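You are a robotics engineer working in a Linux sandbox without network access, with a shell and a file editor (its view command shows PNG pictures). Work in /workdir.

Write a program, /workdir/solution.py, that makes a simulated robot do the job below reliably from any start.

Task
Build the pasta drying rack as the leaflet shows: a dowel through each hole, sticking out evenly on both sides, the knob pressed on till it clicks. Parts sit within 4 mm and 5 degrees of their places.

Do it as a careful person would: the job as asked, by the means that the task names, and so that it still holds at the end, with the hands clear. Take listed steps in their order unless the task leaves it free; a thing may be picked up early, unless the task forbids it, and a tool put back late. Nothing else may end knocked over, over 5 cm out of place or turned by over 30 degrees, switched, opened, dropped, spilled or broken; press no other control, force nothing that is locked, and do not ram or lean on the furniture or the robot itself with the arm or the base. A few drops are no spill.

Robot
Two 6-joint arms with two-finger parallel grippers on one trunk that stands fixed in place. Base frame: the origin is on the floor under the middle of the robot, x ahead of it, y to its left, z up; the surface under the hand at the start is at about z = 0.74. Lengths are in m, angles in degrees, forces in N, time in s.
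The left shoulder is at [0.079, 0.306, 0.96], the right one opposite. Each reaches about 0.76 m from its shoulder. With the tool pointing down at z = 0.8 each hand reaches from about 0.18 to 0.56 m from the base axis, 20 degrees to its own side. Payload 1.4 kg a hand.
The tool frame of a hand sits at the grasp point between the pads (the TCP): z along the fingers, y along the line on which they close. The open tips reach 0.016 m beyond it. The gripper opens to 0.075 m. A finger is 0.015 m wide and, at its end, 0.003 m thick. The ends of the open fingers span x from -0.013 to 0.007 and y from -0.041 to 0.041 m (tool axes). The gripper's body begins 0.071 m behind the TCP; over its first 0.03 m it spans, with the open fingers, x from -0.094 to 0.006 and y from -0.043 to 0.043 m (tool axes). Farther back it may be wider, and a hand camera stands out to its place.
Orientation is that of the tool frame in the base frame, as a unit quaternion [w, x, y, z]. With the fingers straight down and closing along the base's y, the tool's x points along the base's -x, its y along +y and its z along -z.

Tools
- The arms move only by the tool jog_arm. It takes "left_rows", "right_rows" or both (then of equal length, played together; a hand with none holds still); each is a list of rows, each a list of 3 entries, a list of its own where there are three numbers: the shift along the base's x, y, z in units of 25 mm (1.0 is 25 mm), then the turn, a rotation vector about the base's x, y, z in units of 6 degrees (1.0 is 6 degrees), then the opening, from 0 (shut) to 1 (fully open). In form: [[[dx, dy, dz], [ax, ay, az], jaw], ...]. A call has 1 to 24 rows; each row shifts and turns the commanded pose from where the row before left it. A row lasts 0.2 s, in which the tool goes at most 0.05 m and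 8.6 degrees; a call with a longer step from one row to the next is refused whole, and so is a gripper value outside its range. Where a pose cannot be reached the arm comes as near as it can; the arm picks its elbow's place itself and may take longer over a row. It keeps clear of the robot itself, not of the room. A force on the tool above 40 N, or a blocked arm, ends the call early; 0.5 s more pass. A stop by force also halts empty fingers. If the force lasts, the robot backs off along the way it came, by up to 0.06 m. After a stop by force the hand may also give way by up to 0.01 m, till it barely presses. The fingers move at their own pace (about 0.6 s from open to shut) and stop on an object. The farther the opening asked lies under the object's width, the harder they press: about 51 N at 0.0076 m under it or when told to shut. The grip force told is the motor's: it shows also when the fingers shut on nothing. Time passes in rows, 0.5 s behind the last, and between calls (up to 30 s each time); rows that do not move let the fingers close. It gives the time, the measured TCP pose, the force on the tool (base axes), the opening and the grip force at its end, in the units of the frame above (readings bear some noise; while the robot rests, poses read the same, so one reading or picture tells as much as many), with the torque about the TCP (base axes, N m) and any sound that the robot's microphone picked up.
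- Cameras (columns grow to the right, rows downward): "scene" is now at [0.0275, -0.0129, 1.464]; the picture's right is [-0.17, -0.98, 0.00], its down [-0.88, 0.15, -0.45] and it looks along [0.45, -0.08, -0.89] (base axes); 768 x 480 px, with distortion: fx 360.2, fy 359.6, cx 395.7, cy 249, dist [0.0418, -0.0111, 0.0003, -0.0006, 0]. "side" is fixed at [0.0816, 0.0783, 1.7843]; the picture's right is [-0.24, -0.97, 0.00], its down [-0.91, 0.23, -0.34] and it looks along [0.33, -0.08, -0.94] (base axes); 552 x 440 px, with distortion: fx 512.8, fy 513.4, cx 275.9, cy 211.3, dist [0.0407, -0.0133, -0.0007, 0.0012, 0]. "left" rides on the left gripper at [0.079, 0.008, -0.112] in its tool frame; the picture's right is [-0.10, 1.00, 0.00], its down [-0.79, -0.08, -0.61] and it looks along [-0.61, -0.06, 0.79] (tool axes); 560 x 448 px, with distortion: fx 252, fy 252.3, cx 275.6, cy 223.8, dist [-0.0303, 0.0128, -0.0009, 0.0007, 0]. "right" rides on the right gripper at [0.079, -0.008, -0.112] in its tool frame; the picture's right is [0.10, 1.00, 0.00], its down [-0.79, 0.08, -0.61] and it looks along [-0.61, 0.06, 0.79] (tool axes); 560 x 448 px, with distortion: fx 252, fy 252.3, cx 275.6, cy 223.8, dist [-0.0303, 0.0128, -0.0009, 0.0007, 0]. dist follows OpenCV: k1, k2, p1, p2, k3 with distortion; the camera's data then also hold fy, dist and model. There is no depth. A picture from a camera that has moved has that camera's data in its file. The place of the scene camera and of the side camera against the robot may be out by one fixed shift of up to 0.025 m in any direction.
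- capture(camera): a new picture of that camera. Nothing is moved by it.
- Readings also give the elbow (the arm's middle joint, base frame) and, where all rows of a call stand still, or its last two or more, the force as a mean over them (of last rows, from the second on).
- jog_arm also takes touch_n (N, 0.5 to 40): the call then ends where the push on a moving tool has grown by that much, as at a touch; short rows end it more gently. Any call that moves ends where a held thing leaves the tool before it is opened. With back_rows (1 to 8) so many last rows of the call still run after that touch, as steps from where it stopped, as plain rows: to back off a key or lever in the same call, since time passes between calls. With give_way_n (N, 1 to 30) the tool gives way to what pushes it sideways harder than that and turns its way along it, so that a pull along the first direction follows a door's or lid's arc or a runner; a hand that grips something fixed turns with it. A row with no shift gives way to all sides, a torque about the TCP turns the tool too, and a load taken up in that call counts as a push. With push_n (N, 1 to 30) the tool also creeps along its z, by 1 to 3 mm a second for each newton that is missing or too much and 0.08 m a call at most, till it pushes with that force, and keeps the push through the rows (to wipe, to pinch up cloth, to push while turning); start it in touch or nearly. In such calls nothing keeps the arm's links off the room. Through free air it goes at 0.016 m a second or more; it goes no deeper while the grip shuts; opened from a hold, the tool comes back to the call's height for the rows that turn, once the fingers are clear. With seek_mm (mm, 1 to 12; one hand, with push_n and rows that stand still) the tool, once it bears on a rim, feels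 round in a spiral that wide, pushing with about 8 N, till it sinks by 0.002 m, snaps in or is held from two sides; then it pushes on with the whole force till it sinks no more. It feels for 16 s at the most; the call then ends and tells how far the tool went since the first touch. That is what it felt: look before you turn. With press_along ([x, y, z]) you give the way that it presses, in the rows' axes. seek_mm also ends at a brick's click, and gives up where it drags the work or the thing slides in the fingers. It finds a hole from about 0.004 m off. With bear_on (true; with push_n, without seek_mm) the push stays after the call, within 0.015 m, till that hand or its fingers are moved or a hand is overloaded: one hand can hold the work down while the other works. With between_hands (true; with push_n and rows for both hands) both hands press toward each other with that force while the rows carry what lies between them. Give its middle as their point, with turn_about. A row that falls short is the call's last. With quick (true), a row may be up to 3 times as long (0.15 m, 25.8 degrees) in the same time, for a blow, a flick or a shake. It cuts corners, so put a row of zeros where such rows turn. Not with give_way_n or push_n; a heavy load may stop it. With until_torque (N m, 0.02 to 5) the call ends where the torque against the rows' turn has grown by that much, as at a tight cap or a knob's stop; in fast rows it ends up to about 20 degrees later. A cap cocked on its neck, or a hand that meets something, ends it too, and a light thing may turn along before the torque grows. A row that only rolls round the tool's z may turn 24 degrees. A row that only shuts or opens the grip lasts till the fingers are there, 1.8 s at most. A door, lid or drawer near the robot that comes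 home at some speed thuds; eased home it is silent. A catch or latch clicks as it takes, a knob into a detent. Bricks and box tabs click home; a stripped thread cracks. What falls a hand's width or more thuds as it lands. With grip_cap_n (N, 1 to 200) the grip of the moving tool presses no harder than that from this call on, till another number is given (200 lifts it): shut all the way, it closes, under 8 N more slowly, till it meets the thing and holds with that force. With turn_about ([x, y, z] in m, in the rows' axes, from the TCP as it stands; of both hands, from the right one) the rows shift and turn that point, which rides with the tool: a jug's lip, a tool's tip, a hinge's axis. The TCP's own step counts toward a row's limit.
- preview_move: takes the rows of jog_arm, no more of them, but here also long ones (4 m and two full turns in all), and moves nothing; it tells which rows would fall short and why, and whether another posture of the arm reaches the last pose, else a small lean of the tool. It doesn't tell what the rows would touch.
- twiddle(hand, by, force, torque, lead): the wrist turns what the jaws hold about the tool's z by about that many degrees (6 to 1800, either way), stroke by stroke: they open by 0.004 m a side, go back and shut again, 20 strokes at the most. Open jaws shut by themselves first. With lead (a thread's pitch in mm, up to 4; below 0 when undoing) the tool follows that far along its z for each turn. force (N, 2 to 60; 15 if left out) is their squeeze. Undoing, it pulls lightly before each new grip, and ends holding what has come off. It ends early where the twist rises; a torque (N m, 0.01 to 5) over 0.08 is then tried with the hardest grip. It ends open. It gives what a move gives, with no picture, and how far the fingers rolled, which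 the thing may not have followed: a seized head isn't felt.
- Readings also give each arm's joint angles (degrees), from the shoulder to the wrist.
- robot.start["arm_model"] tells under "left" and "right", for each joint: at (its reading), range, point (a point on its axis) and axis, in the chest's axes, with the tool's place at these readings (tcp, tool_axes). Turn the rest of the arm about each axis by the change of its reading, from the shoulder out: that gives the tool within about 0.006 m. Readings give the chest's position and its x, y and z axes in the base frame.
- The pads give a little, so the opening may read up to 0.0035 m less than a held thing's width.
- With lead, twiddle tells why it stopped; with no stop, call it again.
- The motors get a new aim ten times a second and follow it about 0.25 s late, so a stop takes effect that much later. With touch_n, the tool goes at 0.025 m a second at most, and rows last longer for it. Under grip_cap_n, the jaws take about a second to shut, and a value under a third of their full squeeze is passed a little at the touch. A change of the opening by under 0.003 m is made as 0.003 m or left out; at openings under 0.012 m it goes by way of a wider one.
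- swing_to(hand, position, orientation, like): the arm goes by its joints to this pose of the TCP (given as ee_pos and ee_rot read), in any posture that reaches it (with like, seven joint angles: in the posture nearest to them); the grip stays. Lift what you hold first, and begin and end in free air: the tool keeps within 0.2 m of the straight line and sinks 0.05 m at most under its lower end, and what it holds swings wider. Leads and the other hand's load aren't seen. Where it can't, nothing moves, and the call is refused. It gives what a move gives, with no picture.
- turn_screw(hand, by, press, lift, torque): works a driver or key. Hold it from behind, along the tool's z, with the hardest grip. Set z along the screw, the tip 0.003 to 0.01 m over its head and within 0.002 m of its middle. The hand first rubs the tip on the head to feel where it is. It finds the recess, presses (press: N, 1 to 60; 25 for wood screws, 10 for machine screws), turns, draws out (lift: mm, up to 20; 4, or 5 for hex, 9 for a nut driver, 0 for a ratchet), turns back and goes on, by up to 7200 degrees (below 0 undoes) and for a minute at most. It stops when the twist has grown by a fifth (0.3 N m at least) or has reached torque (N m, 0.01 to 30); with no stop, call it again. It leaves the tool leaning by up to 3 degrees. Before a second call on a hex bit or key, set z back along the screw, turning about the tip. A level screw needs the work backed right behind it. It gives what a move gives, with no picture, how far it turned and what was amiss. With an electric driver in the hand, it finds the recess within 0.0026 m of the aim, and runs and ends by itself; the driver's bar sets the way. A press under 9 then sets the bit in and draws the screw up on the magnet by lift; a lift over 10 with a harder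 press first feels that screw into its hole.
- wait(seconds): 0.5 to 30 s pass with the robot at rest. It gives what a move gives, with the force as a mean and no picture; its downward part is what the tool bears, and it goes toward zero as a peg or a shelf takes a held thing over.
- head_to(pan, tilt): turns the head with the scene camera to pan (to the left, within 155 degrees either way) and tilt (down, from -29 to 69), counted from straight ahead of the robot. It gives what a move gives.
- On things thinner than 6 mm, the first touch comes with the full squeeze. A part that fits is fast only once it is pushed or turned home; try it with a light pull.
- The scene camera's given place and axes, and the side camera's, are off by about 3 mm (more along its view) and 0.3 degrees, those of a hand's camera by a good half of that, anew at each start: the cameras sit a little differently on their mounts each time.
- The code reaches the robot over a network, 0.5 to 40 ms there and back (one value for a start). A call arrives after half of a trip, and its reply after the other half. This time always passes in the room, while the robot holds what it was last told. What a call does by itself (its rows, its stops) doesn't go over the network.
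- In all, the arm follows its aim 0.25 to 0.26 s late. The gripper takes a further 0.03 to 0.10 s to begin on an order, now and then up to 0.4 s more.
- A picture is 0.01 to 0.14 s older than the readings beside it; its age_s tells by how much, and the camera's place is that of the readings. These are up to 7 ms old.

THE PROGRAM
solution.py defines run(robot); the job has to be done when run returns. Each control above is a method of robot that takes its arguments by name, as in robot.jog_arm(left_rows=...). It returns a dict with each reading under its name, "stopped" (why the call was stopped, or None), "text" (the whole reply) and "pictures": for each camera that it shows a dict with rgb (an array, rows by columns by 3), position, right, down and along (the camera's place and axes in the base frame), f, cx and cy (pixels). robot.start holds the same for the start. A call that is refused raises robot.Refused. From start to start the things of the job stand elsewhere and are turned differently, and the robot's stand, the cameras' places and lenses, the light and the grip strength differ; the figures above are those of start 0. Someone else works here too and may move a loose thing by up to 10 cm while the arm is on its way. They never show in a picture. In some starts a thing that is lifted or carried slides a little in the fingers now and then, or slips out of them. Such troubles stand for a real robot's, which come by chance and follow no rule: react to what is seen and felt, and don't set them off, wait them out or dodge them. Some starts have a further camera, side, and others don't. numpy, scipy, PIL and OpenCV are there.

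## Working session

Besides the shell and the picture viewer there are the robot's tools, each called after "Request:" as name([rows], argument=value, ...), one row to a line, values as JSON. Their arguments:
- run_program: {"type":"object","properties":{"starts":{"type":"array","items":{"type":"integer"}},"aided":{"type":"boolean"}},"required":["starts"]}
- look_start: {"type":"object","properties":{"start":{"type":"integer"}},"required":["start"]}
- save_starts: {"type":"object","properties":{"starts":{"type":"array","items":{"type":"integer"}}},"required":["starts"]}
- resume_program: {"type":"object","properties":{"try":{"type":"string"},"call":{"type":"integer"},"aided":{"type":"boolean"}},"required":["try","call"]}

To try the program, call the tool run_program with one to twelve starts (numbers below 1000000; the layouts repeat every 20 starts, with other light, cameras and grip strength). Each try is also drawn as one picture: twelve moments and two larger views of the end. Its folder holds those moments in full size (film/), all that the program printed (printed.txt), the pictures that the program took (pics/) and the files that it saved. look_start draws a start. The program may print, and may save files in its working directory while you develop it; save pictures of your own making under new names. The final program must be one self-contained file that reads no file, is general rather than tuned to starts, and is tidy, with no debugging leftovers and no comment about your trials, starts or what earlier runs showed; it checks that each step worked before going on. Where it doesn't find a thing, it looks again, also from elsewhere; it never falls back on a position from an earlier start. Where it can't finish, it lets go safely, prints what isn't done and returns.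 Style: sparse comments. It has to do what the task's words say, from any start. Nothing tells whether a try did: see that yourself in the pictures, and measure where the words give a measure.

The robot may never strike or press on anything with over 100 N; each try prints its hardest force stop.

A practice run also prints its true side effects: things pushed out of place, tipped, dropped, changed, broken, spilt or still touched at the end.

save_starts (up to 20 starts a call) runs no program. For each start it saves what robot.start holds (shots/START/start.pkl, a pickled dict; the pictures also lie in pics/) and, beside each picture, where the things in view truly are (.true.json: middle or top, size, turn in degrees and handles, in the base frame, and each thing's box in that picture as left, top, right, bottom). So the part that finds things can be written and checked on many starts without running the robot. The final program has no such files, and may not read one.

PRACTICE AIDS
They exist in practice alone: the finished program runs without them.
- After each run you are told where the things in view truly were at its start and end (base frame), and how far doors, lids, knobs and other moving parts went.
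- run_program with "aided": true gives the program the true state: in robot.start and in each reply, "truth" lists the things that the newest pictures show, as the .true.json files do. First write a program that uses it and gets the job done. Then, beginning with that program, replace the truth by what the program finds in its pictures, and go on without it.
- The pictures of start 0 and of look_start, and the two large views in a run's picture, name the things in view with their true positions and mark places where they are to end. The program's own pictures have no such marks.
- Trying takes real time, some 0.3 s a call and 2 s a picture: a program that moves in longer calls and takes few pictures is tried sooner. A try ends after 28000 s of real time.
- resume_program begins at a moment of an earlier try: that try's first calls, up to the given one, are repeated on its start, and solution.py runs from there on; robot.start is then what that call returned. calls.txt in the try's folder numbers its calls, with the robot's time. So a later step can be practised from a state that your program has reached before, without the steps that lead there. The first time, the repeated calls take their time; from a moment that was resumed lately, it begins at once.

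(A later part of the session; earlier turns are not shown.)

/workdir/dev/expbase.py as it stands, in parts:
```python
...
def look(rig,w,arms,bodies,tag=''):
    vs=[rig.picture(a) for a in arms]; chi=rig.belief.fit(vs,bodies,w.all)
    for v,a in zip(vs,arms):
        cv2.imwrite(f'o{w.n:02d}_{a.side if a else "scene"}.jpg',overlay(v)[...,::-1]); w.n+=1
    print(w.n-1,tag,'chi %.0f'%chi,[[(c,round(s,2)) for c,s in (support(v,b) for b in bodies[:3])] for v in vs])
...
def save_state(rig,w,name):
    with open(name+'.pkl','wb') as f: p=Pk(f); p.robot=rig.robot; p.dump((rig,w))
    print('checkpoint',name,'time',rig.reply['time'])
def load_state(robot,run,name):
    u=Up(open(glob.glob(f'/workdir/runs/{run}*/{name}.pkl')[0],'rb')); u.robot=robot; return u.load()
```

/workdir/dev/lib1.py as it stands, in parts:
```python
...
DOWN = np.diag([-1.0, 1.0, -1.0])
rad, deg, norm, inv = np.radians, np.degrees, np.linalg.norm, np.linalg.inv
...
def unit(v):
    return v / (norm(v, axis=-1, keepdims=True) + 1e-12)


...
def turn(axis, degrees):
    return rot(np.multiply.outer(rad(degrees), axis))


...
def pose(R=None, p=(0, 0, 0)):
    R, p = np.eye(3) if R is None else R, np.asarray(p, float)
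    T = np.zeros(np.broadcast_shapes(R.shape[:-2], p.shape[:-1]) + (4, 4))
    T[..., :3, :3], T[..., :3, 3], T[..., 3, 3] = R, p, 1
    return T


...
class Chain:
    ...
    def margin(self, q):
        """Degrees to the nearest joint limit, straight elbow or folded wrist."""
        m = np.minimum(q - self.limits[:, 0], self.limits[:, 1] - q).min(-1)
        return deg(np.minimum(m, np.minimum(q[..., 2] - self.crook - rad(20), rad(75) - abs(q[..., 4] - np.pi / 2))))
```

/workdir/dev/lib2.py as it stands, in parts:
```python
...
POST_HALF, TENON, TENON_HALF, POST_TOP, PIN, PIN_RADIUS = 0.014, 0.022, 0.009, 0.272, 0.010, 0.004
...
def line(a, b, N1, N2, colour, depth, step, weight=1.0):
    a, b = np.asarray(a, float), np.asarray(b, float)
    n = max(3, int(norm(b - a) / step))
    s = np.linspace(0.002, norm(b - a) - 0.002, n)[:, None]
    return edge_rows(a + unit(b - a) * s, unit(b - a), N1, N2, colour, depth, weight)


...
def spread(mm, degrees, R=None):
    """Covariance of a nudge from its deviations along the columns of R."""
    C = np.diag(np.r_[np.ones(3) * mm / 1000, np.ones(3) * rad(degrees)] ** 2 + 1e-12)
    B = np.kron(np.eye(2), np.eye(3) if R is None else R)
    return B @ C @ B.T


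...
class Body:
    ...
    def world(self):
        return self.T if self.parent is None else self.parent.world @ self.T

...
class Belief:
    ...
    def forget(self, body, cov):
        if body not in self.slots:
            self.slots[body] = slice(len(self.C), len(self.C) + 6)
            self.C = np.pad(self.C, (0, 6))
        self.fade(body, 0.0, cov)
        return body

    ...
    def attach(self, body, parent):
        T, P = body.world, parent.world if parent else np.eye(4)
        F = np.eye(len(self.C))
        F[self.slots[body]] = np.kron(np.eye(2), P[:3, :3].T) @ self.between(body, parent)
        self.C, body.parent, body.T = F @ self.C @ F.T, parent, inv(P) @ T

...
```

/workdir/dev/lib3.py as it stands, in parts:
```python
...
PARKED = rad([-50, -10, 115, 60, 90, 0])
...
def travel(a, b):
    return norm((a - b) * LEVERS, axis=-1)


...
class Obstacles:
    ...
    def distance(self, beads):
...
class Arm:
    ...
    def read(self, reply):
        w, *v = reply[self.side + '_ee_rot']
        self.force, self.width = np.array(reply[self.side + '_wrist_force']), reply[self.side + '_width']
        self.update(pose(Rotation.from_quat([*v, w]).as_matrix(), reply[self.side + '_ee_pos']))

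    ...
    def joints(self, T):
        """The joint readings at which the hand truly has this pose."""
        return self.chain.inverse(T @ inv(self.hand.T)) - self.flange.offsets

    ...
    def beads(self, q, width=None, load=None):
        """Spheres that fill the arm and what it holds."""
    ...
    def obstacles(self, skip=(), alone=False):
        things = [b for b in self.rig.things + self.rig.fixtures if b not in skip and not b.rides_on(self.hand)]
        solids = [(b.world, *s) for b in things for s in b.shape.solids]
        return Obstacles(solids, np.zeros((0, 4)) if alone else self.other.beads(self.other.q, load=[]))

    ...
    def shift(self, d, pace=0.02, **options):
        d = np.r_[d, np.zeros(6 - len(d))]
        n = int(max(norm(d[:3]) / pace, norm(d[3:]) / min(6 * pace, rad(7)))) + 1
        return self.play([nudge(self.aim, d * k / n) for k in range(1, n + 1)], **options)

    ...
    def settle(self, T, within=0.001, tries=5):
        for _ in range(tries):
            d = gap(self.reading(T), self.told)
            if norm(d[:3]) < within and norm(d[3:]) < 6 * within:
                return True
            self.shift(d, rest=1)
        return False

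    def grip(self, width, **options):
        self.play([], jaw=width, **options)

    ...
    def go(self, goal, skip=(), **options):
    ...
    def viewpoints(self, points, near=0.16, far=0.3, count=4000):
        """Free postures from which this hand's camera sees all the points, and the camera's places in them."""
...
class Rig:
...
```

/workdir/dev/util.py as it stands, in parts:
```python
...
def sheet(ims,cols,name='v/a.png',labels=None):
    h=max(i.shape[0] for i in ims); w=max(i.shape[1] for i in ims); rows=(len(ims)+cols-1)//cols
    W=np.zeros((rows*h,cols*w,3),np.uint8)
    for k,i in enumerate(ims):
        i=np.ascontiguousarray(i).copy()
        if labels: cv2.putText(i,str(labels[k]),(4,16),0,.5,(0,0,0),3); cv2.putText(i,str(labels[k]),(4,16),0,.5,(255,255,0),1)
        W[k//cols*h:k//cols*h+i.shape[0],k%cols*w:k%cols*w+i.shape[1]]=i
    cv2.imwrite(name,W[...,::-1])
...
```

```bash
cd /workdir; cat dev/exp7.py dev/exp9b.py dev/exp12.py; cat dev/sh.py dev/util.py
```

```text
def put_post(rig,w):
    L,R=rig.arms; B=rig.belief
    best=None
    for lean in (-10,0,10,20,30):
      for yaw in (90,-90):
        G=pose(turn(Y,lean)@np.c_[-Z,-Y,-X],[0.004,0,0.156]); rel=pose(turn(Z,yaw),[0,0,.008])
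        Ts=np.array([w.post.world@G,shift([0,0,.05])@w.post.world@G,w.foot.world@rel@G,shift([0,0,.05])@w.foot.world@rel@G])
        m=L.chain.margin(L.joints(Ts)).min(); print(lean,yaw,round(m),end='; ')
        if best is None or m>best[0]: best=m,G,rel
    m,G,rel=best
    L.go(shift([0,0,.05])@w.post.world@G,jaw=.055); look(rig,w,[L],w.all,'above post')
    T=w.post.world@G; L.settle(shift([0,0,.04])@T); L.line(T); L.settle(T); L.grip(0); print('width',L.width)
    B.attach(w.post,L.hand); B.loosen(w.post,spread([1,1.5,1],[1,1,2]))
    L.shift([0,0,.05]); look(rig,w,[L],[w.post],'held')
    def target(h): return w.foot.world@rel@shift([0,0,h])@inv(w.post.T)
    L.go(target(.05)); L.settle(target(.032))
    m=apply(w.foot.world,[0,0,.03]); pts=[m,m+.08*Z]
    watch(rig,w,R,pts,lambda E:-2*norm(E-m,axis=1)+unit(E-m)@[-.7,-.3,.3],[w.post,w.foot],'obs')
    watch(rig,w,R,pts,lambda E:-2*norm(E-m,axis=1)+unit(E-m)@[.3,-.7,.3],[w.post,w.foot],'obs')
    for k in range(7):
        L.line(target(.025)); look(rig,w,[R],[w.post,w.foot],'servo'); e=gap(w.post.world,w.foot.world@rel@shift([0,0,.025])); print(d6(e))
        if norm(e[:2])<.0005 and norm(e[3:])<rad(.6): break
    for k in range(9):
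        s=L.shift([0,0,-.005],pace=.003); print(d6(gap(w.post.world,w.foot.world@rel)),d6(gap(L.aim,L.told)),L.force)
    B.loosen(w.post,spread(1,1)); B.loosen(w.foot,spread([1,1,.1],[.1,.1,1])); look(rig,w,[R],[w.post,w.foot],'in'); print(d6(gap(w.post.world,w.foot.world@rel)))
    return rel
def lead_frame(c,u): 
    y=unit(np.cross(-Z,u)); return pose(np.c_[u,y,np.cross(u,y)],c)
def plan_dowel(rig,w,k,arms,dowels,L0=(.25,),verbose=True):
    hole=apply(w.post.world,HOLES[k]*Z); ax=w.post.world[:3,:3]@hole_axis(k); out=[]
    grid=[(L,s,t) for L in L0 for s in(0,180) for t in(-40,-30,-20,-10,0,10,20,30,40)]
    G=np.array([shift([DOWEL_HALF-L,0,0])@pose(turn(Y,t)@turn(Z,s))@shift([.003,0,-.004]) for L,s,t in grid])
    rolls=np.arange(-90,91,15)
    for a in arms:
        ob=a.obstacles(dowels+[w.post],alone=True); ob2=a.obstacles(dowels,alone=True)
        pick=np.full(len(G),-99.); which=[None]*len(G)
        for d in dowels:
            for sg in(1,-1):
                D=lead_frame(d.place,sg*d.world[:3,0]); Q=a.joints(np.array([D@G,shift([0,0,.05])@D@G])); m=a.chain.margin(Q).min(0)
                m=np.where(ob2.distance(a.beads(Q[0],.03,[])[:,:])>-.008,m,-99)
                for i in np.where(m>pick)[0]: pick[i]=m[i]; which[i]=(d,sg)
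        for sg in(1,-1):
            D=lead_frame(hole,sg*ax)@pose(turn(X,rolls)); S=shift(np.outer(np.linspace(-.175,0,6),X))
            T=D[None,:,None]@S[None,None]@G[:,None,None]; Q=a.joints(T); m=a.chain.margin(Q).min(2)
            c=ob2.distance(a.beads(Q,.01,[])).min(2); cd=ob.distance(carried(D[0]@S[0],DOWEL.beads))
            for i in range(len(G)):
                for j in range(len(rolls)):
                    if min(m[i,j],pick[i])>5 and c[i,j]>.005 and cd>.003: out.append((min(m[i,j],30)+min(pick[i],15)+min(c[i,j],.03)*500,a,sg,grid[i],rolls[j],G[i],which[i],m[i,j],pick[i],c[i,j]))
    out.sort(key=lambda o:-o[0])
    if verbose:
        for o in out[:4]: print(o[1].side,o[2:5],np.round(o[7:],3))
    return out
def fetch(rig,w,a,G,d,sg):
    B=rig.belief; T=lambda: lead_frame(d.place,sg*d.world[:3,0])@G
    a.go(shift([0,0,.05])@T(),jaw=.03); look(rig,w,[a],[d]+[x for x in w.dowels if x is not d and x.parent is None],'above')
    a.settle(shift([0,0,.03])@T()); a.line(T()); a.settle(T()); a.grip(0); print('width',a.width)
    d.T=lead_frame(d.place,sg*d.world[:3,0]); B.attach(d,a.hand); B.forget(d,spread([1.5,1,1.5],[.1,1.5,.7],d.T[:3,:3])); a.shift([0,0,.05])
def tip_error(w,k,sg,d):
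    H=lead_frame(apply(w.post.world,HOLES[k]*Z),sg*w.post.world[:3,:3]@hole_axis(k))@shift([-POST_HALF,0,0])
    E=inv(H)@d.world; return np.r_[apply(E,DOWEL_HALF*X)*1e3,deg(E[1:3,0])]
def put_dowel(rig,w,k,pre=None):
    B=rig.belief
    if pre: a,sg,roll,d=pre
    else:
        o=plan_dowel(rig,w,k,rig.arms,[d for d in w.dowels if d.parent is None])[0]; _,a,sg,g,roll,G,(d,s)=o[:7]
        a.other.go(PARKED); fetch(rig,w,a,G,d,s); B.loosen(d,spread([3,0,0],0,d.T[:3,:3]))
    b=a.other
    def target(x,y=0,z=0):
        D=lead_frame(apply(w.post.world,HOLES[k]*Z),sg*w.post.world[:3,:3]@hole_axis(k))@shift([x-DOWEL_HALF-POST_HALF,y,z])@pose(turn(X,roll))
        return D@inv(d.T)
    if not pre: a.go(target(-.025)); a.settle(target(-.012))
    u=sg*w.post.world[:3,:3]@hole_axis(k); m=apply(w.post.world,HOLES[k]*Z)-u*.015; pts=[m,m-u*.07,m-.04*Z]
    side=np.cross(Z,u); side*=np.sign(side@(b.chain.base-m)); lf=lead_frame(m,u)[:3,:3]
    def state(tag):
        vs=[rig.picture(b)]; chi=B.fit(vs,[d,w.post,w.foot],w.all); cv2.imwrite(f'o{w.n:02d}_.jpg',overlay(vs[0])[...,::-1]); w.n+=1
        e=tip_error(w,k,sg,d); return e,chi
    def touched(): B.loosen(w.foot,spread([1.5,1.5,.1],[.3,.3,.5])); B.loosen(w.post,spread(.1,[.8,.8,.3])); B.loosen(d,spread(.1,.15))
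    def view(v):
        Q,E=b.viewpoints(pts); b.go(Q[np.argmax(-2*norm(E-m,axis=1)+3*unit(E-m)@v-.3*travel(Q,b.q))]); e,chi=state('v'); print(w.n-1,'view',unit(b.eye.place-m)@lf,e,round(chi))
    for attempt in range(3):
        view(unit(side-.1*u+.1*Z)); view(unit(.5*side-.5*u+Z))
        a.line(target(-.005))
        for i in range(4):
            a.shift(lf@(np.array([-2.5,0,0])-tip_error(w,k,sg,d)[:3])*1e-3,pace=.004)
            if i==1: state('mid')
            if i and norm(tip_error(w,k,sg,d)[1:3])<.8: break
        e0=tip_error(w,k,sg,d)
        A=a.aim; n=22; t=np.arange(1,n+1); rr=2*np.minimum(t/4,1)*np.minimum((n-t)/3,1)
        a.play([shift(lf@p)@A for p in np.c_[9*t/n,rr*np.cos(t*2*np.pi/5),rr*np.sin(t*2*np.pi/5)]*1e-3],rest=1)
        a.shift(u*.011,pace=.002); touched(); e2,chi=state('push')
        print(w.n-1,'pre',e0,'end',e2,'lean %.1f'%deg(np.arccos(w.post.world[2,2])),round(chi))
        if e2[0]>9: break
        a.shift(-u*.025); touched()
    F0=w.foot.world.copy()
    for i in range(9):
        e=tip_error(w,k,sg,d); left=(DOWEL_HALF+POST_HALF)-e[0]*1e-3
        if abs(left)<.001: break
        a.shift(u*min(left,.03),pace=.005); touched(); e2,chi=state('push')
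        print(w.n-1,e2,'lean %.1f'%deg(np.arccos(w.post.world[2,2])),d6(gap(w.foot.world,F0)),a.force,round(chi))
    a.grip(.025); B.attach(d,w.post); touched(); a.shift(-a.T[:3,2]*.035); e,chi=state('free'); print(w.n-1,'released',e,'lean %.1f'%deg(np.arccos(w.post.world[2,2])))
def run(robot):
    rig,w=load_state(robot,'015','front'); L,R=rig.arms; B=rig.belief
    d=[x for x in w.dowels if x.parent][0]; B.attach(w.post,w.foot); R.shift(R.T[:3,0]*.006); B.loosen(d,spread([3,1,1],[0,.5,.5],d.T[:3,:3]))
    put_dowel(rig,w,2,(R,-1,-30,d))
    put_dowel(rig,w,7)
    save_state(rig,w,'two')
import sys,glob,cv2,numpy as np
exec(open('/workdir/dev/util.py').read())
d=glob.glob(f'/workdir/runs/{sys.argv[1]}*')[0]; sc=float(sys.argv[2]); cols=int(sys.argv[3])
fs=[f for n in sys.argv[4:] for f in sorted(glob.glob(f'{d}/o{int(n):02d}_*')+glob.glob(f'{d}/o{int(n):03d}_*'))]
fs=list(dict.fromkeys(fs))
sheet([cv2.resize(cv2.imread(f)[...,::-1],None,fx=sc,fy=sc,interpolation=cv2.INTER_AREA) for f in fs],cols,'/workdir/v/a.png',[f.split('/')[-1] for f in fs])
import pickle, glob, json, time, sys
np.set_printoptions(precision=3,suppress=True,linewidth=170)
def overlay(v,bodies=None,scale=2):
    im=cv2.resize(np.clip(v.rgb,0,255).astype(np.uint8),None,fx=scale,fy=scale,interpolation=cv2.INTER_CUBIC)
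    for b,o in v.found.items():
        uv=v.project(apply(b.world,o.points))
        for u,h,c in zip(uv,o.hit,o.covered):
            x,y=np.round((u+.5)*scale-.5).astype(int); im[max(y,0):y+2,max(x,0):x+2]=(0,255,0) if h else (0,120,255) if c else (255,0,255)
    return im
def sheet(ims,cols,name='v/a.png',labels=None):
    h=max(i.shape[0] for i in ims); w=max(i.shape[1] for i in ims); rows=(len(ims)+cols-1)//cols
    W=np.zeros((rows*h,cols*w,3),np.uint8)
    for k,i in enumerate(ims):
        i=np.ascontiguousarray(i).copy()
        if labels: cv2.putText(i,str(labels[k]),(4,16),0,.5,(0,0,0),3); cv2.putText(i,str(labels[k]),(4,16),0,.5,(255,255,0),1)
        W[k//cols*h:k//cols*h+i.shape[0],k%cols*w:k%cols*w+i.shape[1]]=i
    cv2.imwrite(name,W[...,::-1])
def d6(d): return np.r_[d[:3]*1e3,deg(d[3:])].round(2)
```

View /workdir/start0/pics/000_scene.png

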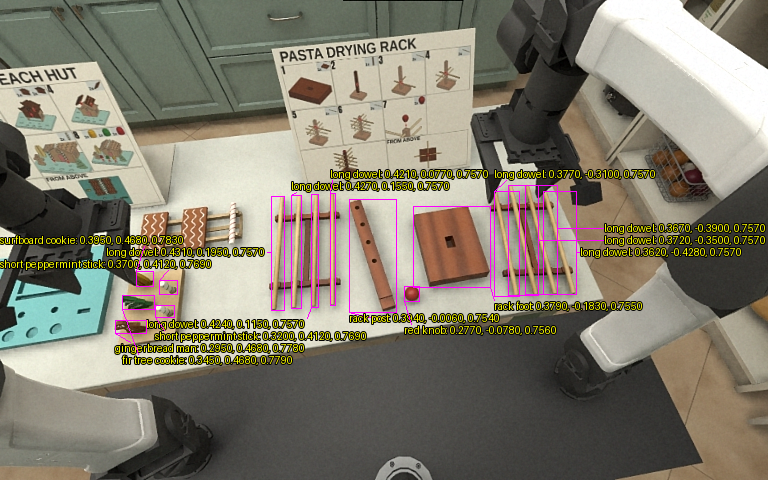

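```bash
cd /workdir; python3 - <<'E'
import json,glob,numpy as np
for s in range(20):
    T={}
    for f in sorted(glob.glob(f'shots/{s}/pics/*.true.json')):
        for o in json.load(open(f))['things']:
            T[(o['name'],tuple(np.round(o['centre'],3)))]=o
    L=list(T.values())
    def g(n): return [o for o in L if o['name']==n]
    def c(o): return '(%.3f,%.3f,%4.0f)'%(o['centre'][0],o['centre'][1],o.get('yaw',0))
    d=sorted(g('long dowel'),key=lambda o:o['centre'][1])
    print(s,'foot',*[c(o) for o in g('rack foot')],'post',*[c(o) for o in g('rack post')],'knob',*[c(o) for o in g('red knob')],'leaf',*[c(o) for o in g('leaflet')],'dow',len(d),c(d[0]),c(d[3]),c(d[4]),c(d[-1]))
    if s==0: print({o['name']:o.get('size') for o in L})
E
```

```text
0 foot (0.379,-0.183,-179) post (0.394,-0.006, -82) knob (0.277,-0.078,-175) leaf dow 8 (0.362,-0.428,  -7) (0.377,-0.310,  -7) (0.421,0.077,  -5) (0.431,0.195,  -5)
{'rack foot': [0.17, 0.13, 0.03], 'rack post': [0.028, 0.028, 0.282], 'long dowel': [0.28, 0.01, 0.01], 'red knob': [0.032, 0.032, 0.032], 'short peppermint stick': [0.012, 0.012, 0.05], 'gingerbread man': [0.044, 0.008, 0.068], 'fir tree cookie': [0.048, 0.008, 0.07], 'surfboard cookie': [0.028, 0.008, 0.078]}
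1 foot (0.405,-0.090,-105) post (0.339,0.059, -86) knob (0.249,-0.128, -98) leaf (0.634,-0.038, -92) dow 8 (0.351,-0.364,  -1) (0.353,-0.245,  -1) (0.333,0.129,   0) (0.332,0.248,   0)
2 foot (0.260,-0.149,-175) post (0.327,-0.030, -91) knob (0.396,-0.230,  64) leaf (0.585,-0.160, -91) dow 8 (0.278,-0.449,  -5) (0.287,-0.330,  -5) (0.292,0.058,  -2) (0.297,0.177,  -2)
3 foot (0.301,-0.052,  84) post (0.351,0.070, -90) knob (0.459,-0.069,-160) leaf (0.623,-0.073, -89) dow 8 (0.345,-0.309,  10) (0.323,-0.192,  10) (0.349,0.162,   5) (0.338,0.280,   5)
4 foot (0.353,-0.007,-102) post (0.314,0.120, -90) knob (0.222,-0.118,  59) leaf (0.583,-0.133, -92) dow 8 (0.278,-0.298,  -4) (0.287,-0.180,  -4) (0.311,0.210,   2) (0.307,0.329,   2)
5 foot (0.368,-0.112, -90) post (0.298,0.030, -91) knob (0.269,-0.143, 103) leaf (0.581,-0.101, -87) dow 8 (0.317,-0.435,  -1) (0.319,-0.316,  -1) (0.280,0.089,   5) (0.269,0.208,   5)
6 foot (0.382,-0.107, -85) post (0.354,0.026, -93) knob (0.259,-0.117,  31) leaf (0.624,-0.123, -89) dow 8 (0.314,-0.403,  -6) (0.327,-0.285,  -6) (0.367,0.096,   3) (0.359,0.215,   3)
7 foot (0.282,-0.006, -84) post (0.298,0.127, -93) knob (0.326,-0.149,-175) leaf (0.579,0.045, -93) dow 8 (0.331,-0.328,   5) (0.322,-0.209,   5) (0.282,0.215,   5) (0.272,0.334,   5)
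8 foot (0.440,-0.035, -89) post (0.390,0.114, -88) knob (0.336,-0.035, 110) leaf (0.679,-0.017, -89) dow 8 (0.418,-0.304,  -2) (0.422,-0.185,  -2) (0.396,0.187,   6) (0.384,0.305,   6)
9 foot (0.558,-0.061,-127) post (0.493,0.107, -95) knob (0.361,-0.004,-156) leaf dow 8 (0.472,-0.332,  -5) (0.483,-0.214,  -5) (0.511,0.201,   6) (0.498,0.319,   6)
10 foot (0.456,-0.109, -94) post (0.487,0.031, -91) knob (0.581,-0.126, -94) leaf dow 8 (0.462,-0.420,  -9) (0.481,-0.302,  -9) (0.449,0.106,  12) (0.424,0.222,  12)
11 foot (0.305,-0.154,  22) post (0.343,-0.019, -89) knob (0.446,-0.279, 130) leaf dow 8 (0.345,-0.470, -13) (0.371,-0.354, -13) (0.381,0.053,   2) (0.377,0.172,   2)
12 foot (0.462,0.044, 157) post (0.363,0.175, -90) knob (0.312,-0.045, 155) leaf (0.694,0.040, -90) dow 8 (0.396,-0.293,  -1) (0.398,-0.174,  -1) (0.432,0.258,   3) (0.425,0.377,   3)
13 foot (0.456,-0.011, -90) post (0.380,0.123, -94) knob (0.355,-0.059,  93) leaf (0.681,0.053, -91) dow 8 (0.465,-0.323,   6) (0.453,-0.204,   6) (0.393,0.206,   1) (0.392,0.325,   1)
14 foot (0.375,-0.060, 166) post (0.293,0.068, -90) knob (0.233,0.000,  -2) leaf (0.594,-0.060, -90) dow 8 (0.316,-0.380,  -9) (0.334,-0.262,  -9) (0.340,0.156,   0) (0.339,0.275,   0)
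15 foot (0.399,-0.017, -85) post (0.388,0.113, -88) knob (0.533,-0.047,  91) leaf (0.684,-0.040, -92) dow 8 (0.403,-0.332,   6) (0.392,-0.213,   6) (0.362,0.199,  -1) (0.364,0.318,  -1)
16 foot (0.346,-0.127, -90) post (0.341,0.022, -93) knob (0.246,-0.215, 169) leaf (0.617,-0.102, -90) dow 8 (0.345,-0.438,   5) (0.335,-0.320,   5) (0.349,0.106,  14) (0.322,0.222,  14)
17 foot (0.498,-0.033,  -9) post (0.464,0.103, -95) knob (0.336,-0.060, -98) leaf dow 8 (0.456,-0.307,  -9) (0.473,-0.189,  -9) (0.455,0.175,  -6) (0.467,0.294,  -6)
18 foot (0.486,-0.009, -74) post (0.443,0.123, -89) knob (0.311,-0.118,  91) leaf (0.725,-0.076, -91) dow 8 (0.462,-0.340,  -2) (0.467,-0.221,  -2) (0.470,0.214,   7) (0.456,0.332,   7)
19 foot (0.278,-0.066, -80) post (0.310,0.069, -91) knob (0.431,-0.122, -34) leaf (0.583,-0.103, -90) dow 8 (0.339,-0.369,  12) (0.314,-0.252,  12) (0.322,0.152,   4) (0.314,0.271,   4)
```

```bash
cd /workdir; ls runs; ls v; ls shots/9/pics; python3 - <<'E'
import cv2,glob
im=cv2.imread('shots/7/pics/000_scene.png'); print(im.shape)
import pickle
s=pickle.load(open('shots/7/start.pkl','rb'))
cv2.imwrite('v/a.png',cv2.resize(s['pictures']['scene']['rgb'][...,::-1],None,fx=2,fy=2,interpolation=cv2.INTER_CUBIC))
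E
```

```text
002_start1
003_start8
004_start8
005_start18
006_start8
007_start2
007_start7
008_start8
009_start9
010_start9
011_start8
012_start9
013_start9
014_start9
015_start9
016_start9
017_start9
018_start9
019_start9
a.png
all0.png
all1.png
b.png
000_left.json
000_left.png
000_left.true.json
000_right.json
000_right.png
000_right.true.json
000_scene.json
000_scene.png
000_scene.true.json
000_side.json
000_side.png
000_side.true.json
(480, 768, 3)
```

View /workdir/v/a.png

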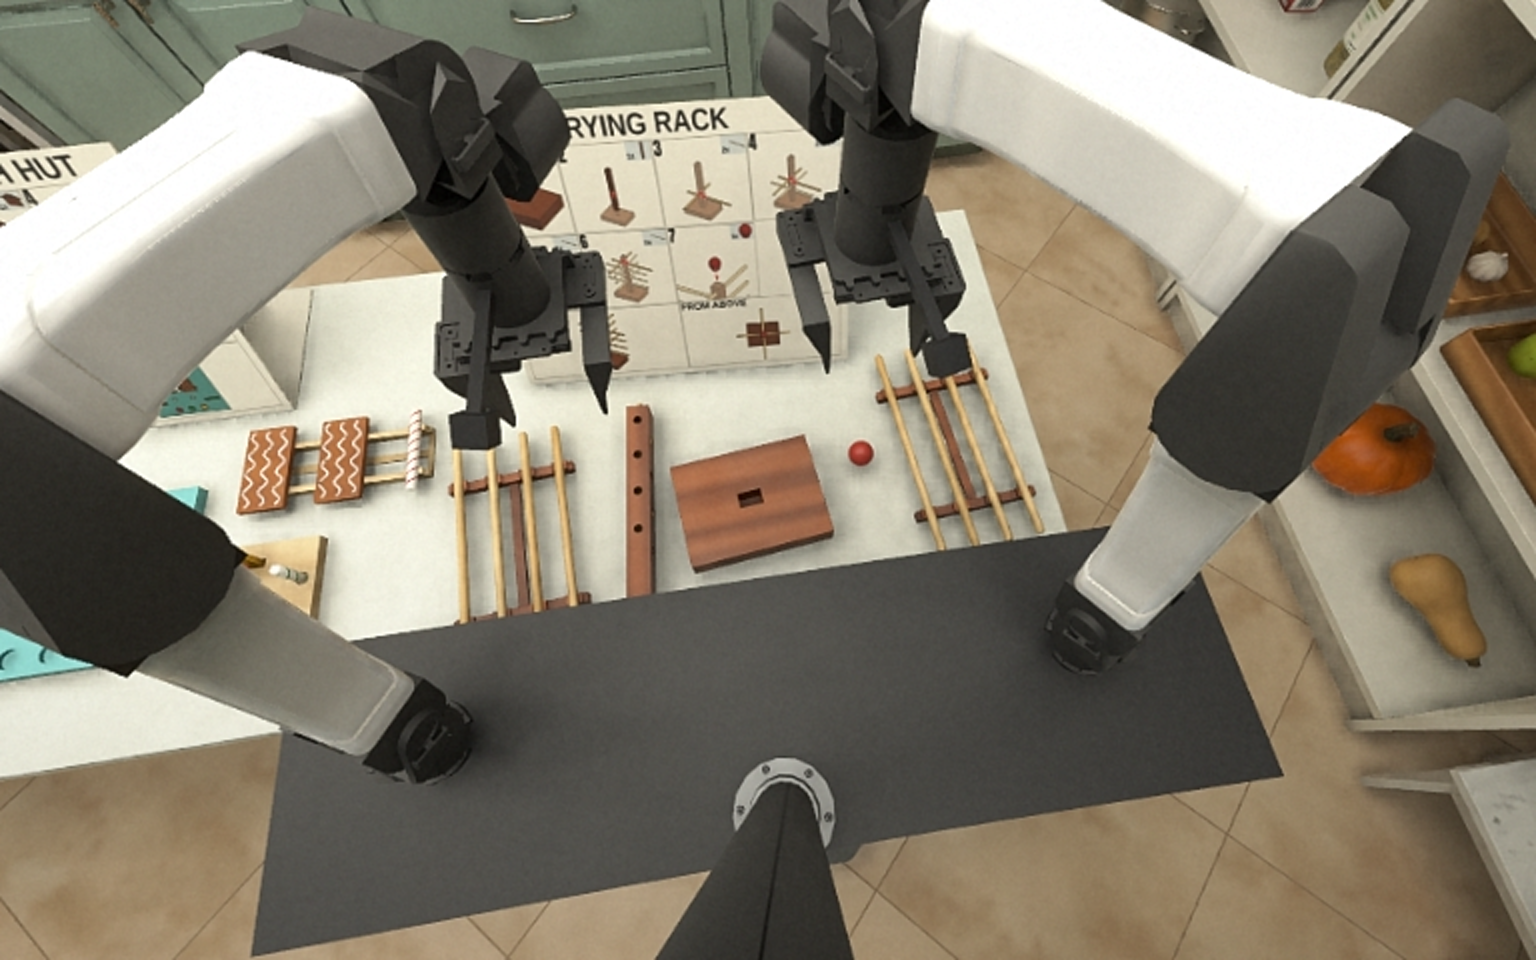

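```bash
cd /workdir; tail -3 runs/019_start9/calls.txt; cat > dev/exp13.py <<'E'
def run(robot):
    rig,w=load_state(robot,'019','two'); L,R=rig.arms; B=rig.belief
    for a in rig.arms:
        try: a.go(PARKED)
        except Trouble as e: print(e); a.shift(-a.T[:3,2]*.04); a.go(PARKED)
    top=lambda h: w.post.world@shift([0,0,POST_TOP+h])
    best=None
    for a in rig.arms:
      ob=a.obstacles([w.knob],alone=True); ob2=a.obstacles([w.knob,w.post],alone=True)
      for tilt in (10,20,25,30,35,40):
        G=pose(turn(Y,-tilt)@DOWN)@shift([.003,0,-.002]); yaws=np.arange(-90,91,10)
        Q=a.joints(shift(w.knob.place)@pose(turn(Z,yaws))@G); m=np.minimum(a.chain.margin(Q),ob.distance(a.beads(Q,.05,[]))*3000)
        Q=a.joints(shift(top(.045)[:3,3])@pose(turn(Z,yaws))@G); m2=np.minimum(a.chain.margin(Q),ob2.distance(a.beads(Q,.05,[]))*3000)
        print(a.side,tilt,m.max().round(),yaws[m.argmax()],m2.max().round(),yaws[m2.argmax()])
        s=min(m.max(),m2.max(),20)-tilt*.05
        if best is None or s>best[0]: best=s,a,G,yaws[m.argmax()],yaws[m2.argmax()]
    _,a,G,y1,y2=best; b=a.other; k=w.knob
    T=lambda: shift(k.place)@pose(turn(Z,y1))@G
    a.go(shift([0,0,.06])@T(),jaw=.055); look(rig,w,[a],[k,w.foot],'above')
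    a.settle(shift([0,0,.035])@T()); look(rig,w,[a],[k],'above'); a.line(T()); a.settle(T()); a.grip(0); print('width',a.width)
    k.T=pose(turn(Z,y1),k.place); B.attach(k,a.hand); B.forget(k,spread([1.5,1,1.5],.1)); a.shift([0,0,.05]); look(rig,w,[a],[k],'held')
    target=lambda h: shift(top(h)[:3,3])@pose(turn(Z,y2))@inv(k.T)
    a.go(target(.06)); a.settle(target(.035))
    m=top(.01)[:3,3]; pts=[m,m-.05*Z,m+.03*Z]
    for v in (unit(np.array([-.5,np.sign(b.chain.base[1]),-.7])),unit(np.array([-1,np.sign(b.chain.base[1])*.5,0.1])),unit(np.array([0,np.sign(b.chain.base[1]),0.]))):
        Q,E=b.viewpoints(pts,near=.14); b.go(Q[np.argmax(-2*norm(E-m,axis=1)+3*unit(E-m)@v-.3*travel(Q,b.q))]); print(unit(b.eye.place-m),norm(b.eye.place-m)); look(rig,w,[b],[k,w.post],'v')
    w.k=(a,G,y2)
    save_state(rig,w,'knob')
E
cat dev/lib1.py dev/lib2.py dev/lib3.py dev/expbase.py dev/exp13.py > solution.py
```

```text
187 257.9 s jog_arm
188 259.2 s jog_arm
189 259.3 s capture
```

Request:
resume_program(try="019_start9", call=189, aided=true)

```text
start 9: the program crashed; ended at 269 s after 2 calls; force stops 0; side effects: none; picture: runs/020_start9/film.png
truly, at the start (base frame, m): rack foot middle [0.558, -0.061, 0.755], turned -127.0 degrees; rack post middle [0.493, 0.107, 0.754], turned -95.0 degrees; long dowel middle [0.498, 0.319, 0.757], turned 6.0 degrees; long dowel middle [0.502, 0.279, 0.757], turned 6.0 degrees; long dowel middle [0.483, -0.214, 0.757], turned -5.0 degrees; long dowel middle [0.48, -0.254, 0.757], turned -5.0 degrees; long dowel middle [0.506, 0.239, 0.757], turned 6.0 degrees; long dowel middle [0.511, 0.201, 0.757], turned 6.0 degrees; long dowel middle [0.476, -0.294, 0.757], turned -5.0 degrees; long dowel middle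 [0.472, -0.332, 0.757], turned -5.0 degrees; red knob middle [0.361, -0.004, 0.756], turned -156.0 degrees; gingerbread man middle [0.395, 0.568, 0.778], turned -90.0 degrees; short peppermint stick middle [0.42, 0.512, 0.769], turned -90.0 degrees; fir tree cookie middle [0.445, 0.568, 0.779], turned -90.0 degrees; short peppermint stick middle [0.47, 0.512, 0.769], turned -90.0 degrees; dowel rest middle [0.478, -0.273, 0.748], turned -95.0 degrees
truly, at the end (base frame, m): rack foot middle [0.555, -0.059, 0.755], turned -128.0 degrees; rack post middle [0.555, -0.058, 0.889], turned -128.0 degrees; long dowel middle [0.498, 0.319, 0.757], turned 6.0 degrees; long dowel middle [0.502, 0.28, 0.757], turned 6.0 degrees; long dowel middle [0.528, -0.093, 0.879], turned 53.0 degrees; long dowel middle [0.48, -0.255, 0.757], turned -5.0 degrees; long dowel middle [0.506, 0.24, 0.757], turned 6.0 degrees; long dowel middle [0.5, -0.015, 0.998], turned -38.0 degrees; long dowel middle [0.476, -0.295, 0.757], turned -5.0 degrees; long dowel middle [0.473, -0.334, 0.757], turned -4.0 degrees; red knob middle [0.361, -0.004, 0.756], turned -156.0 degrees; gingerbread man middle [0.395, 0.568, 0.778], turned -90.0 degrees; short peppermint stick middle [0.42, 0.512, 0.769], turned -90.0 degrees; fir tree cookie middle [0.445, 0.568, 0.779], turned -90.0 degrees; short peppermint stick middle [0.47, 0.512, 0.769], turned -90.0 degrees; cookie rack middle [0.445, 0.55, 0.747], turned -90.0 degrees
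left 10 12.0 60 -19.0 -80
left 20 12.0 50 -19.0 -80
left 25 13.0 50 -19.0 -80
left 30 13.0 50 -19.0 -80
left 35 14.0 40 -19.0 -80
left 40 14.0 40 -19.0 -90
right 10 11.0 90 -22.0 -50
right 20 12.0 90 -22.0 -50
right 25 12.0 90 -22.0 -50
right 30 13.0 90 -22.0 -50
right 35 13.0 90 -22.0 -50
right 40 14.0 90 -22.0 -50
Traceback (most recent call last):
  File "solution.py", line 919, in run
    a.go(shift([0,0,.06])@T(),jaw=.055); look(rig,w,[a],[k,w.foot],'above')
    ~~~~^^^^^^^^^^^^^^^^^^^^^^^^^^^^^^^
  File "solution.py", line 770, in go
    raise Trouble(f'no free way for the {self.side} arm')
<run_path>.Trouble: no free way for the left arm
```

```bash
cd /workdir; cat > dev/off.py <<'E'
import pickle,sys,time,json,glob
src=''.join(open(f'/workdir/dev/{n}.py').read() for n in ('lib1','lib2','lib3','expbase'))
exec(src)
class Fake:
    def __init__(s,n): s.start=pickle.load(open(f'/workdir/shots/{n}/start.pkl','rb'))
def truth(n):
    T={}
    for f in sorted(glob.glob(f'/workdir/shots/{n}/pics/*.true.json')):
        for o in json.load(open(f))['things']: T[(o['name'],tuple(np.round(o['centre'],3)))]=o
    return list(T.values())
E
cat > dev/an11.py <<'E'
exec(open('/workdir/dev/off.py').read())
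rig=Rig(Fake(9)); L,R=rig.arms
print(deg(L.chain.limits))
tilts=np.arange(0,91,10)
for x,y in ((.28,-.05),(.32,-.05),(.36,-.05),(.40,-.05),(.44,-.05),(.48,-.05),(.555,-.058)):
    out=[]
    for t in tilts:
        G=pose(turn(Y,-t)@DOWN); yaws=np.arange(-90,91,10)
        m=np.minimum(*[R.chain.margin(R.joints(shift([x,y,z])@pose(turn(Z,yaws))@G)) for z in (1.02,1.06)]); out.append(int(m.max()))
    print(x,y,out)
ob=R.obstacles(alone=True)
for t in tilts:
    G=pose(turn(Y,-t)@DOWN); print(t,[round(float(ob.distance(R.beads(R.joints(shift([.4,-.1,.756])@pose(turn(Z,30))@G@pose(turn(Z,s))),.04,[])))*1e3) for s in (0,180)],end='; ')
E
python3 dev/an11.py
```

```text
[[-148.  173.]
 [ -88.  118.]
 [   2.  175.]
 [ -88.   88.]
 [   2.  178.]
 [-118.  118.]]
0.28 -0.05 [-6, 0, 13, 26, 39, 51, 42, 32, 24, 16]
0.32 -0.05 [-8, -3, 12, 26, 40, 54, 45, 37, 27, 18]
0.36 -0.05 [-11, -9, 9, 25, 40, 55, 50, 40, 30, 25]
0.4 -0.05 [-19, -20, 4, 23, 40, 56, 55, 45, 37, 30]
0.44 -0.05 [-23, -20, -20, 19, 38, 55, 61, 51, 41, 35]
0.48 -0.05 [-21, -20, -20, 0, 30, 49, 64, 57, 47, 36]
0.555 -0.058 [-20, -20, -20, -20, -15, 27, 46, 61, 59, 40]
0 [1, 1]; 10 [2, 1]; 20 [2, 0]; 30 [3, 0]; 40 [4, -2]; 50 [5, -20]; 60 [-20, -38]; 70 [-45, -54]; 80 [-69, -69]; 90 [-91, -82]; 
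```

```bash
cd /workdir; sed -i 's/for tilt in (10,20,25,30,35,40)/for tilt in (44,46,48)/' dev/exp13.py; cat dev/lib1.py dev/lib2.py dev/lib3.py dev/expbase.py dev/exp13.py > solution.py
```

```text
(no output)
```

Request:
resume_program(try="019_start9", call=189, aided=true)

```text
start 9: the program crashed; ended at 302 s after 23 calls; force stops 0; side effects: rack knob is still touched; picture: runs/021_start9/film.png
truly, at the start (base frame, m): rack foot middle [0.558, -0.061, 0.755], turned -127.0 degrees; rack post middle [0.493, 0.107, 0.754], turned -95.0 degrees; long dowel middle [0.498, 0.319, 0.757], turned 6.0 degrees; long dowel middle [0.502, 0.279, 0.757], turned 6.0 degrees; long dowel middle [0.483, -0.214, 0.757], turned -5.0 degrees; long dowel middle [0.48, -0.254, 0.757], turned -5.0 degrees; long dowel middle [0.506, 0.239, 0.757], turned 6.0 degrees; long dowel middle [0.511, 0.201, 0.757], turned 6.0 degrees; long dowel middle [0.476, -0.294, 0.757], turned -5.0 degrees; long dowel middle [0.472, -0.332, 0.757], turned -5.0 degrees; red knob middle [0.361, -0.004, 0.756], turned -156.0 degrees; gingerbread man middle [0.395, 0.568, 0.778], turned -90.0 degrees; short peppermint stick middle [0.42, 0.512, 0.769], turned -90.0 degrees; fir tree cookie middle [0.445, 0.568, 0.779], turned -90.0 degrees; short peppermint stick middle [0.47, 0.512, 0.769], turned -90.0 degrees; dowel rest middle [0.478, -0.273, 0.748], turned -95.0 degrees
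truly, at the end (base frame, m): rack foot middle [0.555, -0.059, 0.755], turned -128.0 degrees; rack post middle [0.555, -0.058, 0.889], turned -128.0 degrees; long dowel middle [0.498, 0.319, 0.757], turned 6.0 degrees; long dowel middle [0.502, 0.28, 0.757], turned 6.0 degrees; long dowel middle [0.528, -0.093, 0.879], turned 53.0 degrees; long dowel middle [0.48, -0.255, 0.757], turned -5.0 degrees; long dowel middle [0.506, 0.24, 0.757], turned 6.0 degrees; long dowel middle [0.5, -0.015, 0.998], turned -38.0 degrees; long dowel middle [0.476, -0.295, 0.757], turned -5.0 degrees; long dowel middle [0.473, -0.334, 0.757], turned -4.0 degrees; red knob middle [0.553, -0.059, 1.056], turned 144.0 degrees; leaflet middle [0.776, 0.031, 0.873], turned -90.0 degrees; dowel rest middle [0.478, -0.275, 0.748], turned -94.0 degrees; dowel rest middle [0.504, 0.26, 0.748], turned -84.0 degrees
left 44 15.0 40 -19.0 -90
left 46 15.0 40 -19.0 -90
left 48 15.0 30 -19.0 -90
right 44 15.0 90 7.0 30
right 46 15.0 90 14.0 30
right 48 15.0 90 19.0 30
55 above chi 4 [[(31, 0.65), (15, 0.57)]]
56 above chi 4 [[(22, 0.46)]]
width 0.0302
57 held chi 1 [[(14, 0.44)]]
[0.21 0.92 0.34] 0.2669888727177569
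58 v chi 6 [[(24, 0.75), (198, 0.91)]]
[0.15 0.93 0.35] 0.24313445111763154
59 v chi 7 [[(23, 0.79), (200, 0.86)]]
Traceback (most recent call last):
  File "solution.py", line 926, in run
    Q,E=b.viewpoints(pts,near=.14); b.go(Q[np.argmax(-2*norm(E-m,axis=1)+3*unit(E-m)@v-.3*travel(Q,b.q))]); print(unit(b.eye.place-m),norm(b.eye.place-m)); look(rig,w,[b],[k,w.post],'v')
                                    ~~~~^^^^^^^^^^^^^^^^^^^^^^^^^^^^^^^^^^^^^^^^^^^^^^^^^^^^^^^^^^^^^^^^^^
  File "solution.py", line 770, in go
    raise Trouble(f'no free way for the {self.side} arm')
<run_path>.Trouble: no free way for the left arm
```

```bash
cd /workdir; tail -4 runs/021_start9/calls.txt; ls runs/021_start9/pics | tail -5; python3 - <<'E'
import cv2,glob,numpy as np
exec(open('dev/util.py').read())
fs=sorted(glob.glob('runs/021_start9/o5[5-9]*'))
ims=[]
for f in fs:
    im=cv2.imread(f)[...,::-1]; r=(im[...,0].astype(int)-2*im[...,1].astype(int)>40)&(im[...,2]<80)
    r=cv2.erode(r.astype(np.uint8),np.ones((15,15))); y,x=np.argwhere(r).mean(0).astype(int) if r.any() else (448,560)
    y=np.clip(y,150,im.shape[0]-150); x=np.clip(x,150,im.shape[1]-150)
    ims.append(cv2.resize(im[y-150:y+150,x-150:x+150],None,fx=1.3,fy=1.3))
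sheet(ims,3,labels=[f[-14:] for f in fs])
E
```

```text
209 300.0 s jog_arm
210 300.1 s capture
211 302.2 s jog_arm
212 302.2 s capture
241_right.png
249_left.json
249_left.png
251_left.json
251_left.png
```

View /workdir/v/a.png

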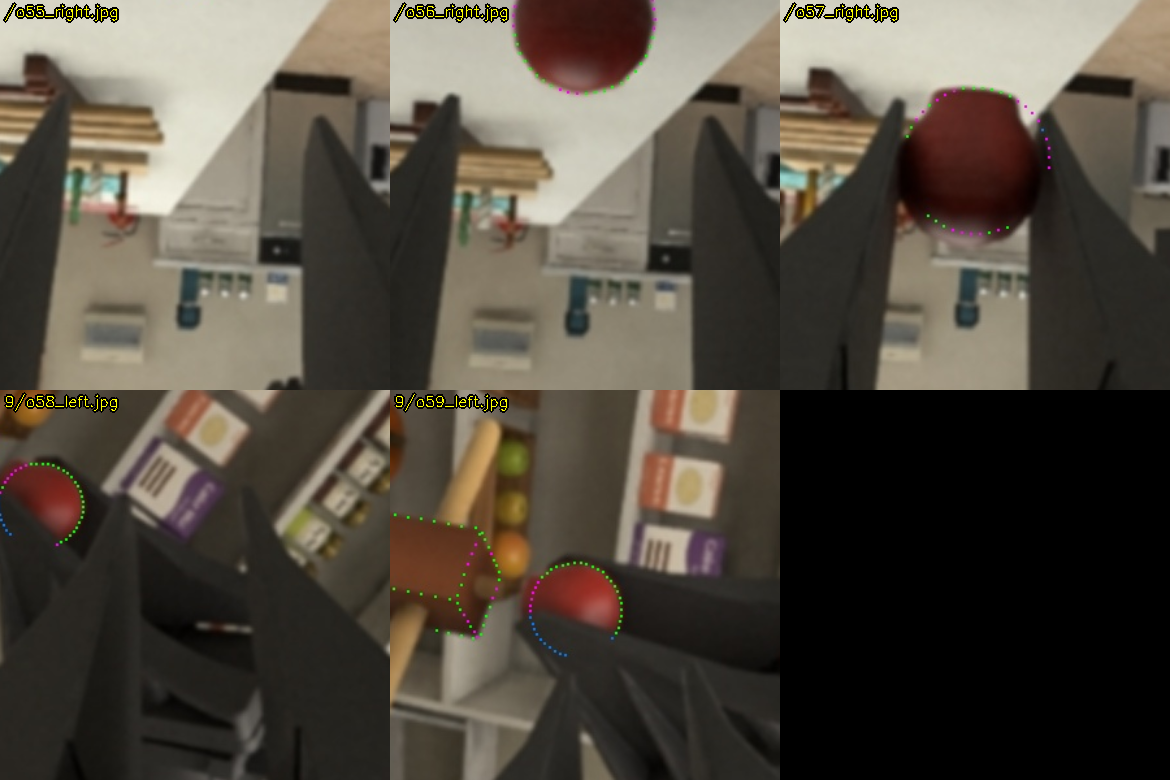

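```bash
cd /workdir; ls runs/021_start9/pics | tail -12; python3 - <<'E'
import cv2,glob,numpy as np,json
exec(open('dev/util.py').read())
fs=sorted(glob.glob('runs/021_start9/pics/*.png'))[-5:]
ims=[]
for f in fs:
    im=cv2.imread(f)[...,::-1].astype(float); r=(im[...,0]>2.1*im[...,1])&(im[...,0]>1.9*im[...,2])&(im[...,0]>40)
    r=cv2.erode(r.astype(np.uint8),np.ones((7,7))); y,x=np.argwhere(r).mean(0).astype(int)
    h=55 if 'right' in f else 36
    print(f,x,y,{k:v for k,v in json.load(open(f[:-3]+'json')).items() if k in('position','along')})
    ims.append(cv2.resize((255*(im[max(y-h,0):y+h,x-h:x+h]/255)**.7).astype(np.uint8),(440,440),interpolation=cv2.INTER_CUBIC))
sheet(ims,3,labels=[f[-14:] for f in fs])
E
```

```text
226_right.json
226_right.png
232_right.json
232_right.png
236_right.json
236_right.png
241_right.json
241_right.png
249_left.json
249_left.png
251_left.json
251_left.png
runs/021_start9/pics/232_right.png 278 117 {'position': [0.3768, -0.1436, 0.8297], 'along': [-0.0983, 0.9906, -0.095]}
runs/021_start9/pics/236_right.png 280 157 {'position': [0.379, -0.1441, 0.8064], 'along': [-0.0976, 0.9904, -0.0985]}
runs/021_start9/pics/241_right.png 278 206 {'position': [0.3802, -0.1432, 0.8202], 'along': [-0.0981, 0.9911, -0.0902]}
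runs/021_start9/pics/249_left.png 150 291 {'position': [0.6103, 0.1805, 1.1286], 'along': [-0.1877, -0.9822, -0.006]}
runs/021_start9/pics/251_left.png 234 144 {'position': [0.5885, 0.1616, 1.1226], 'along': [-0.3598, -0.9252, -0.1202]}
```

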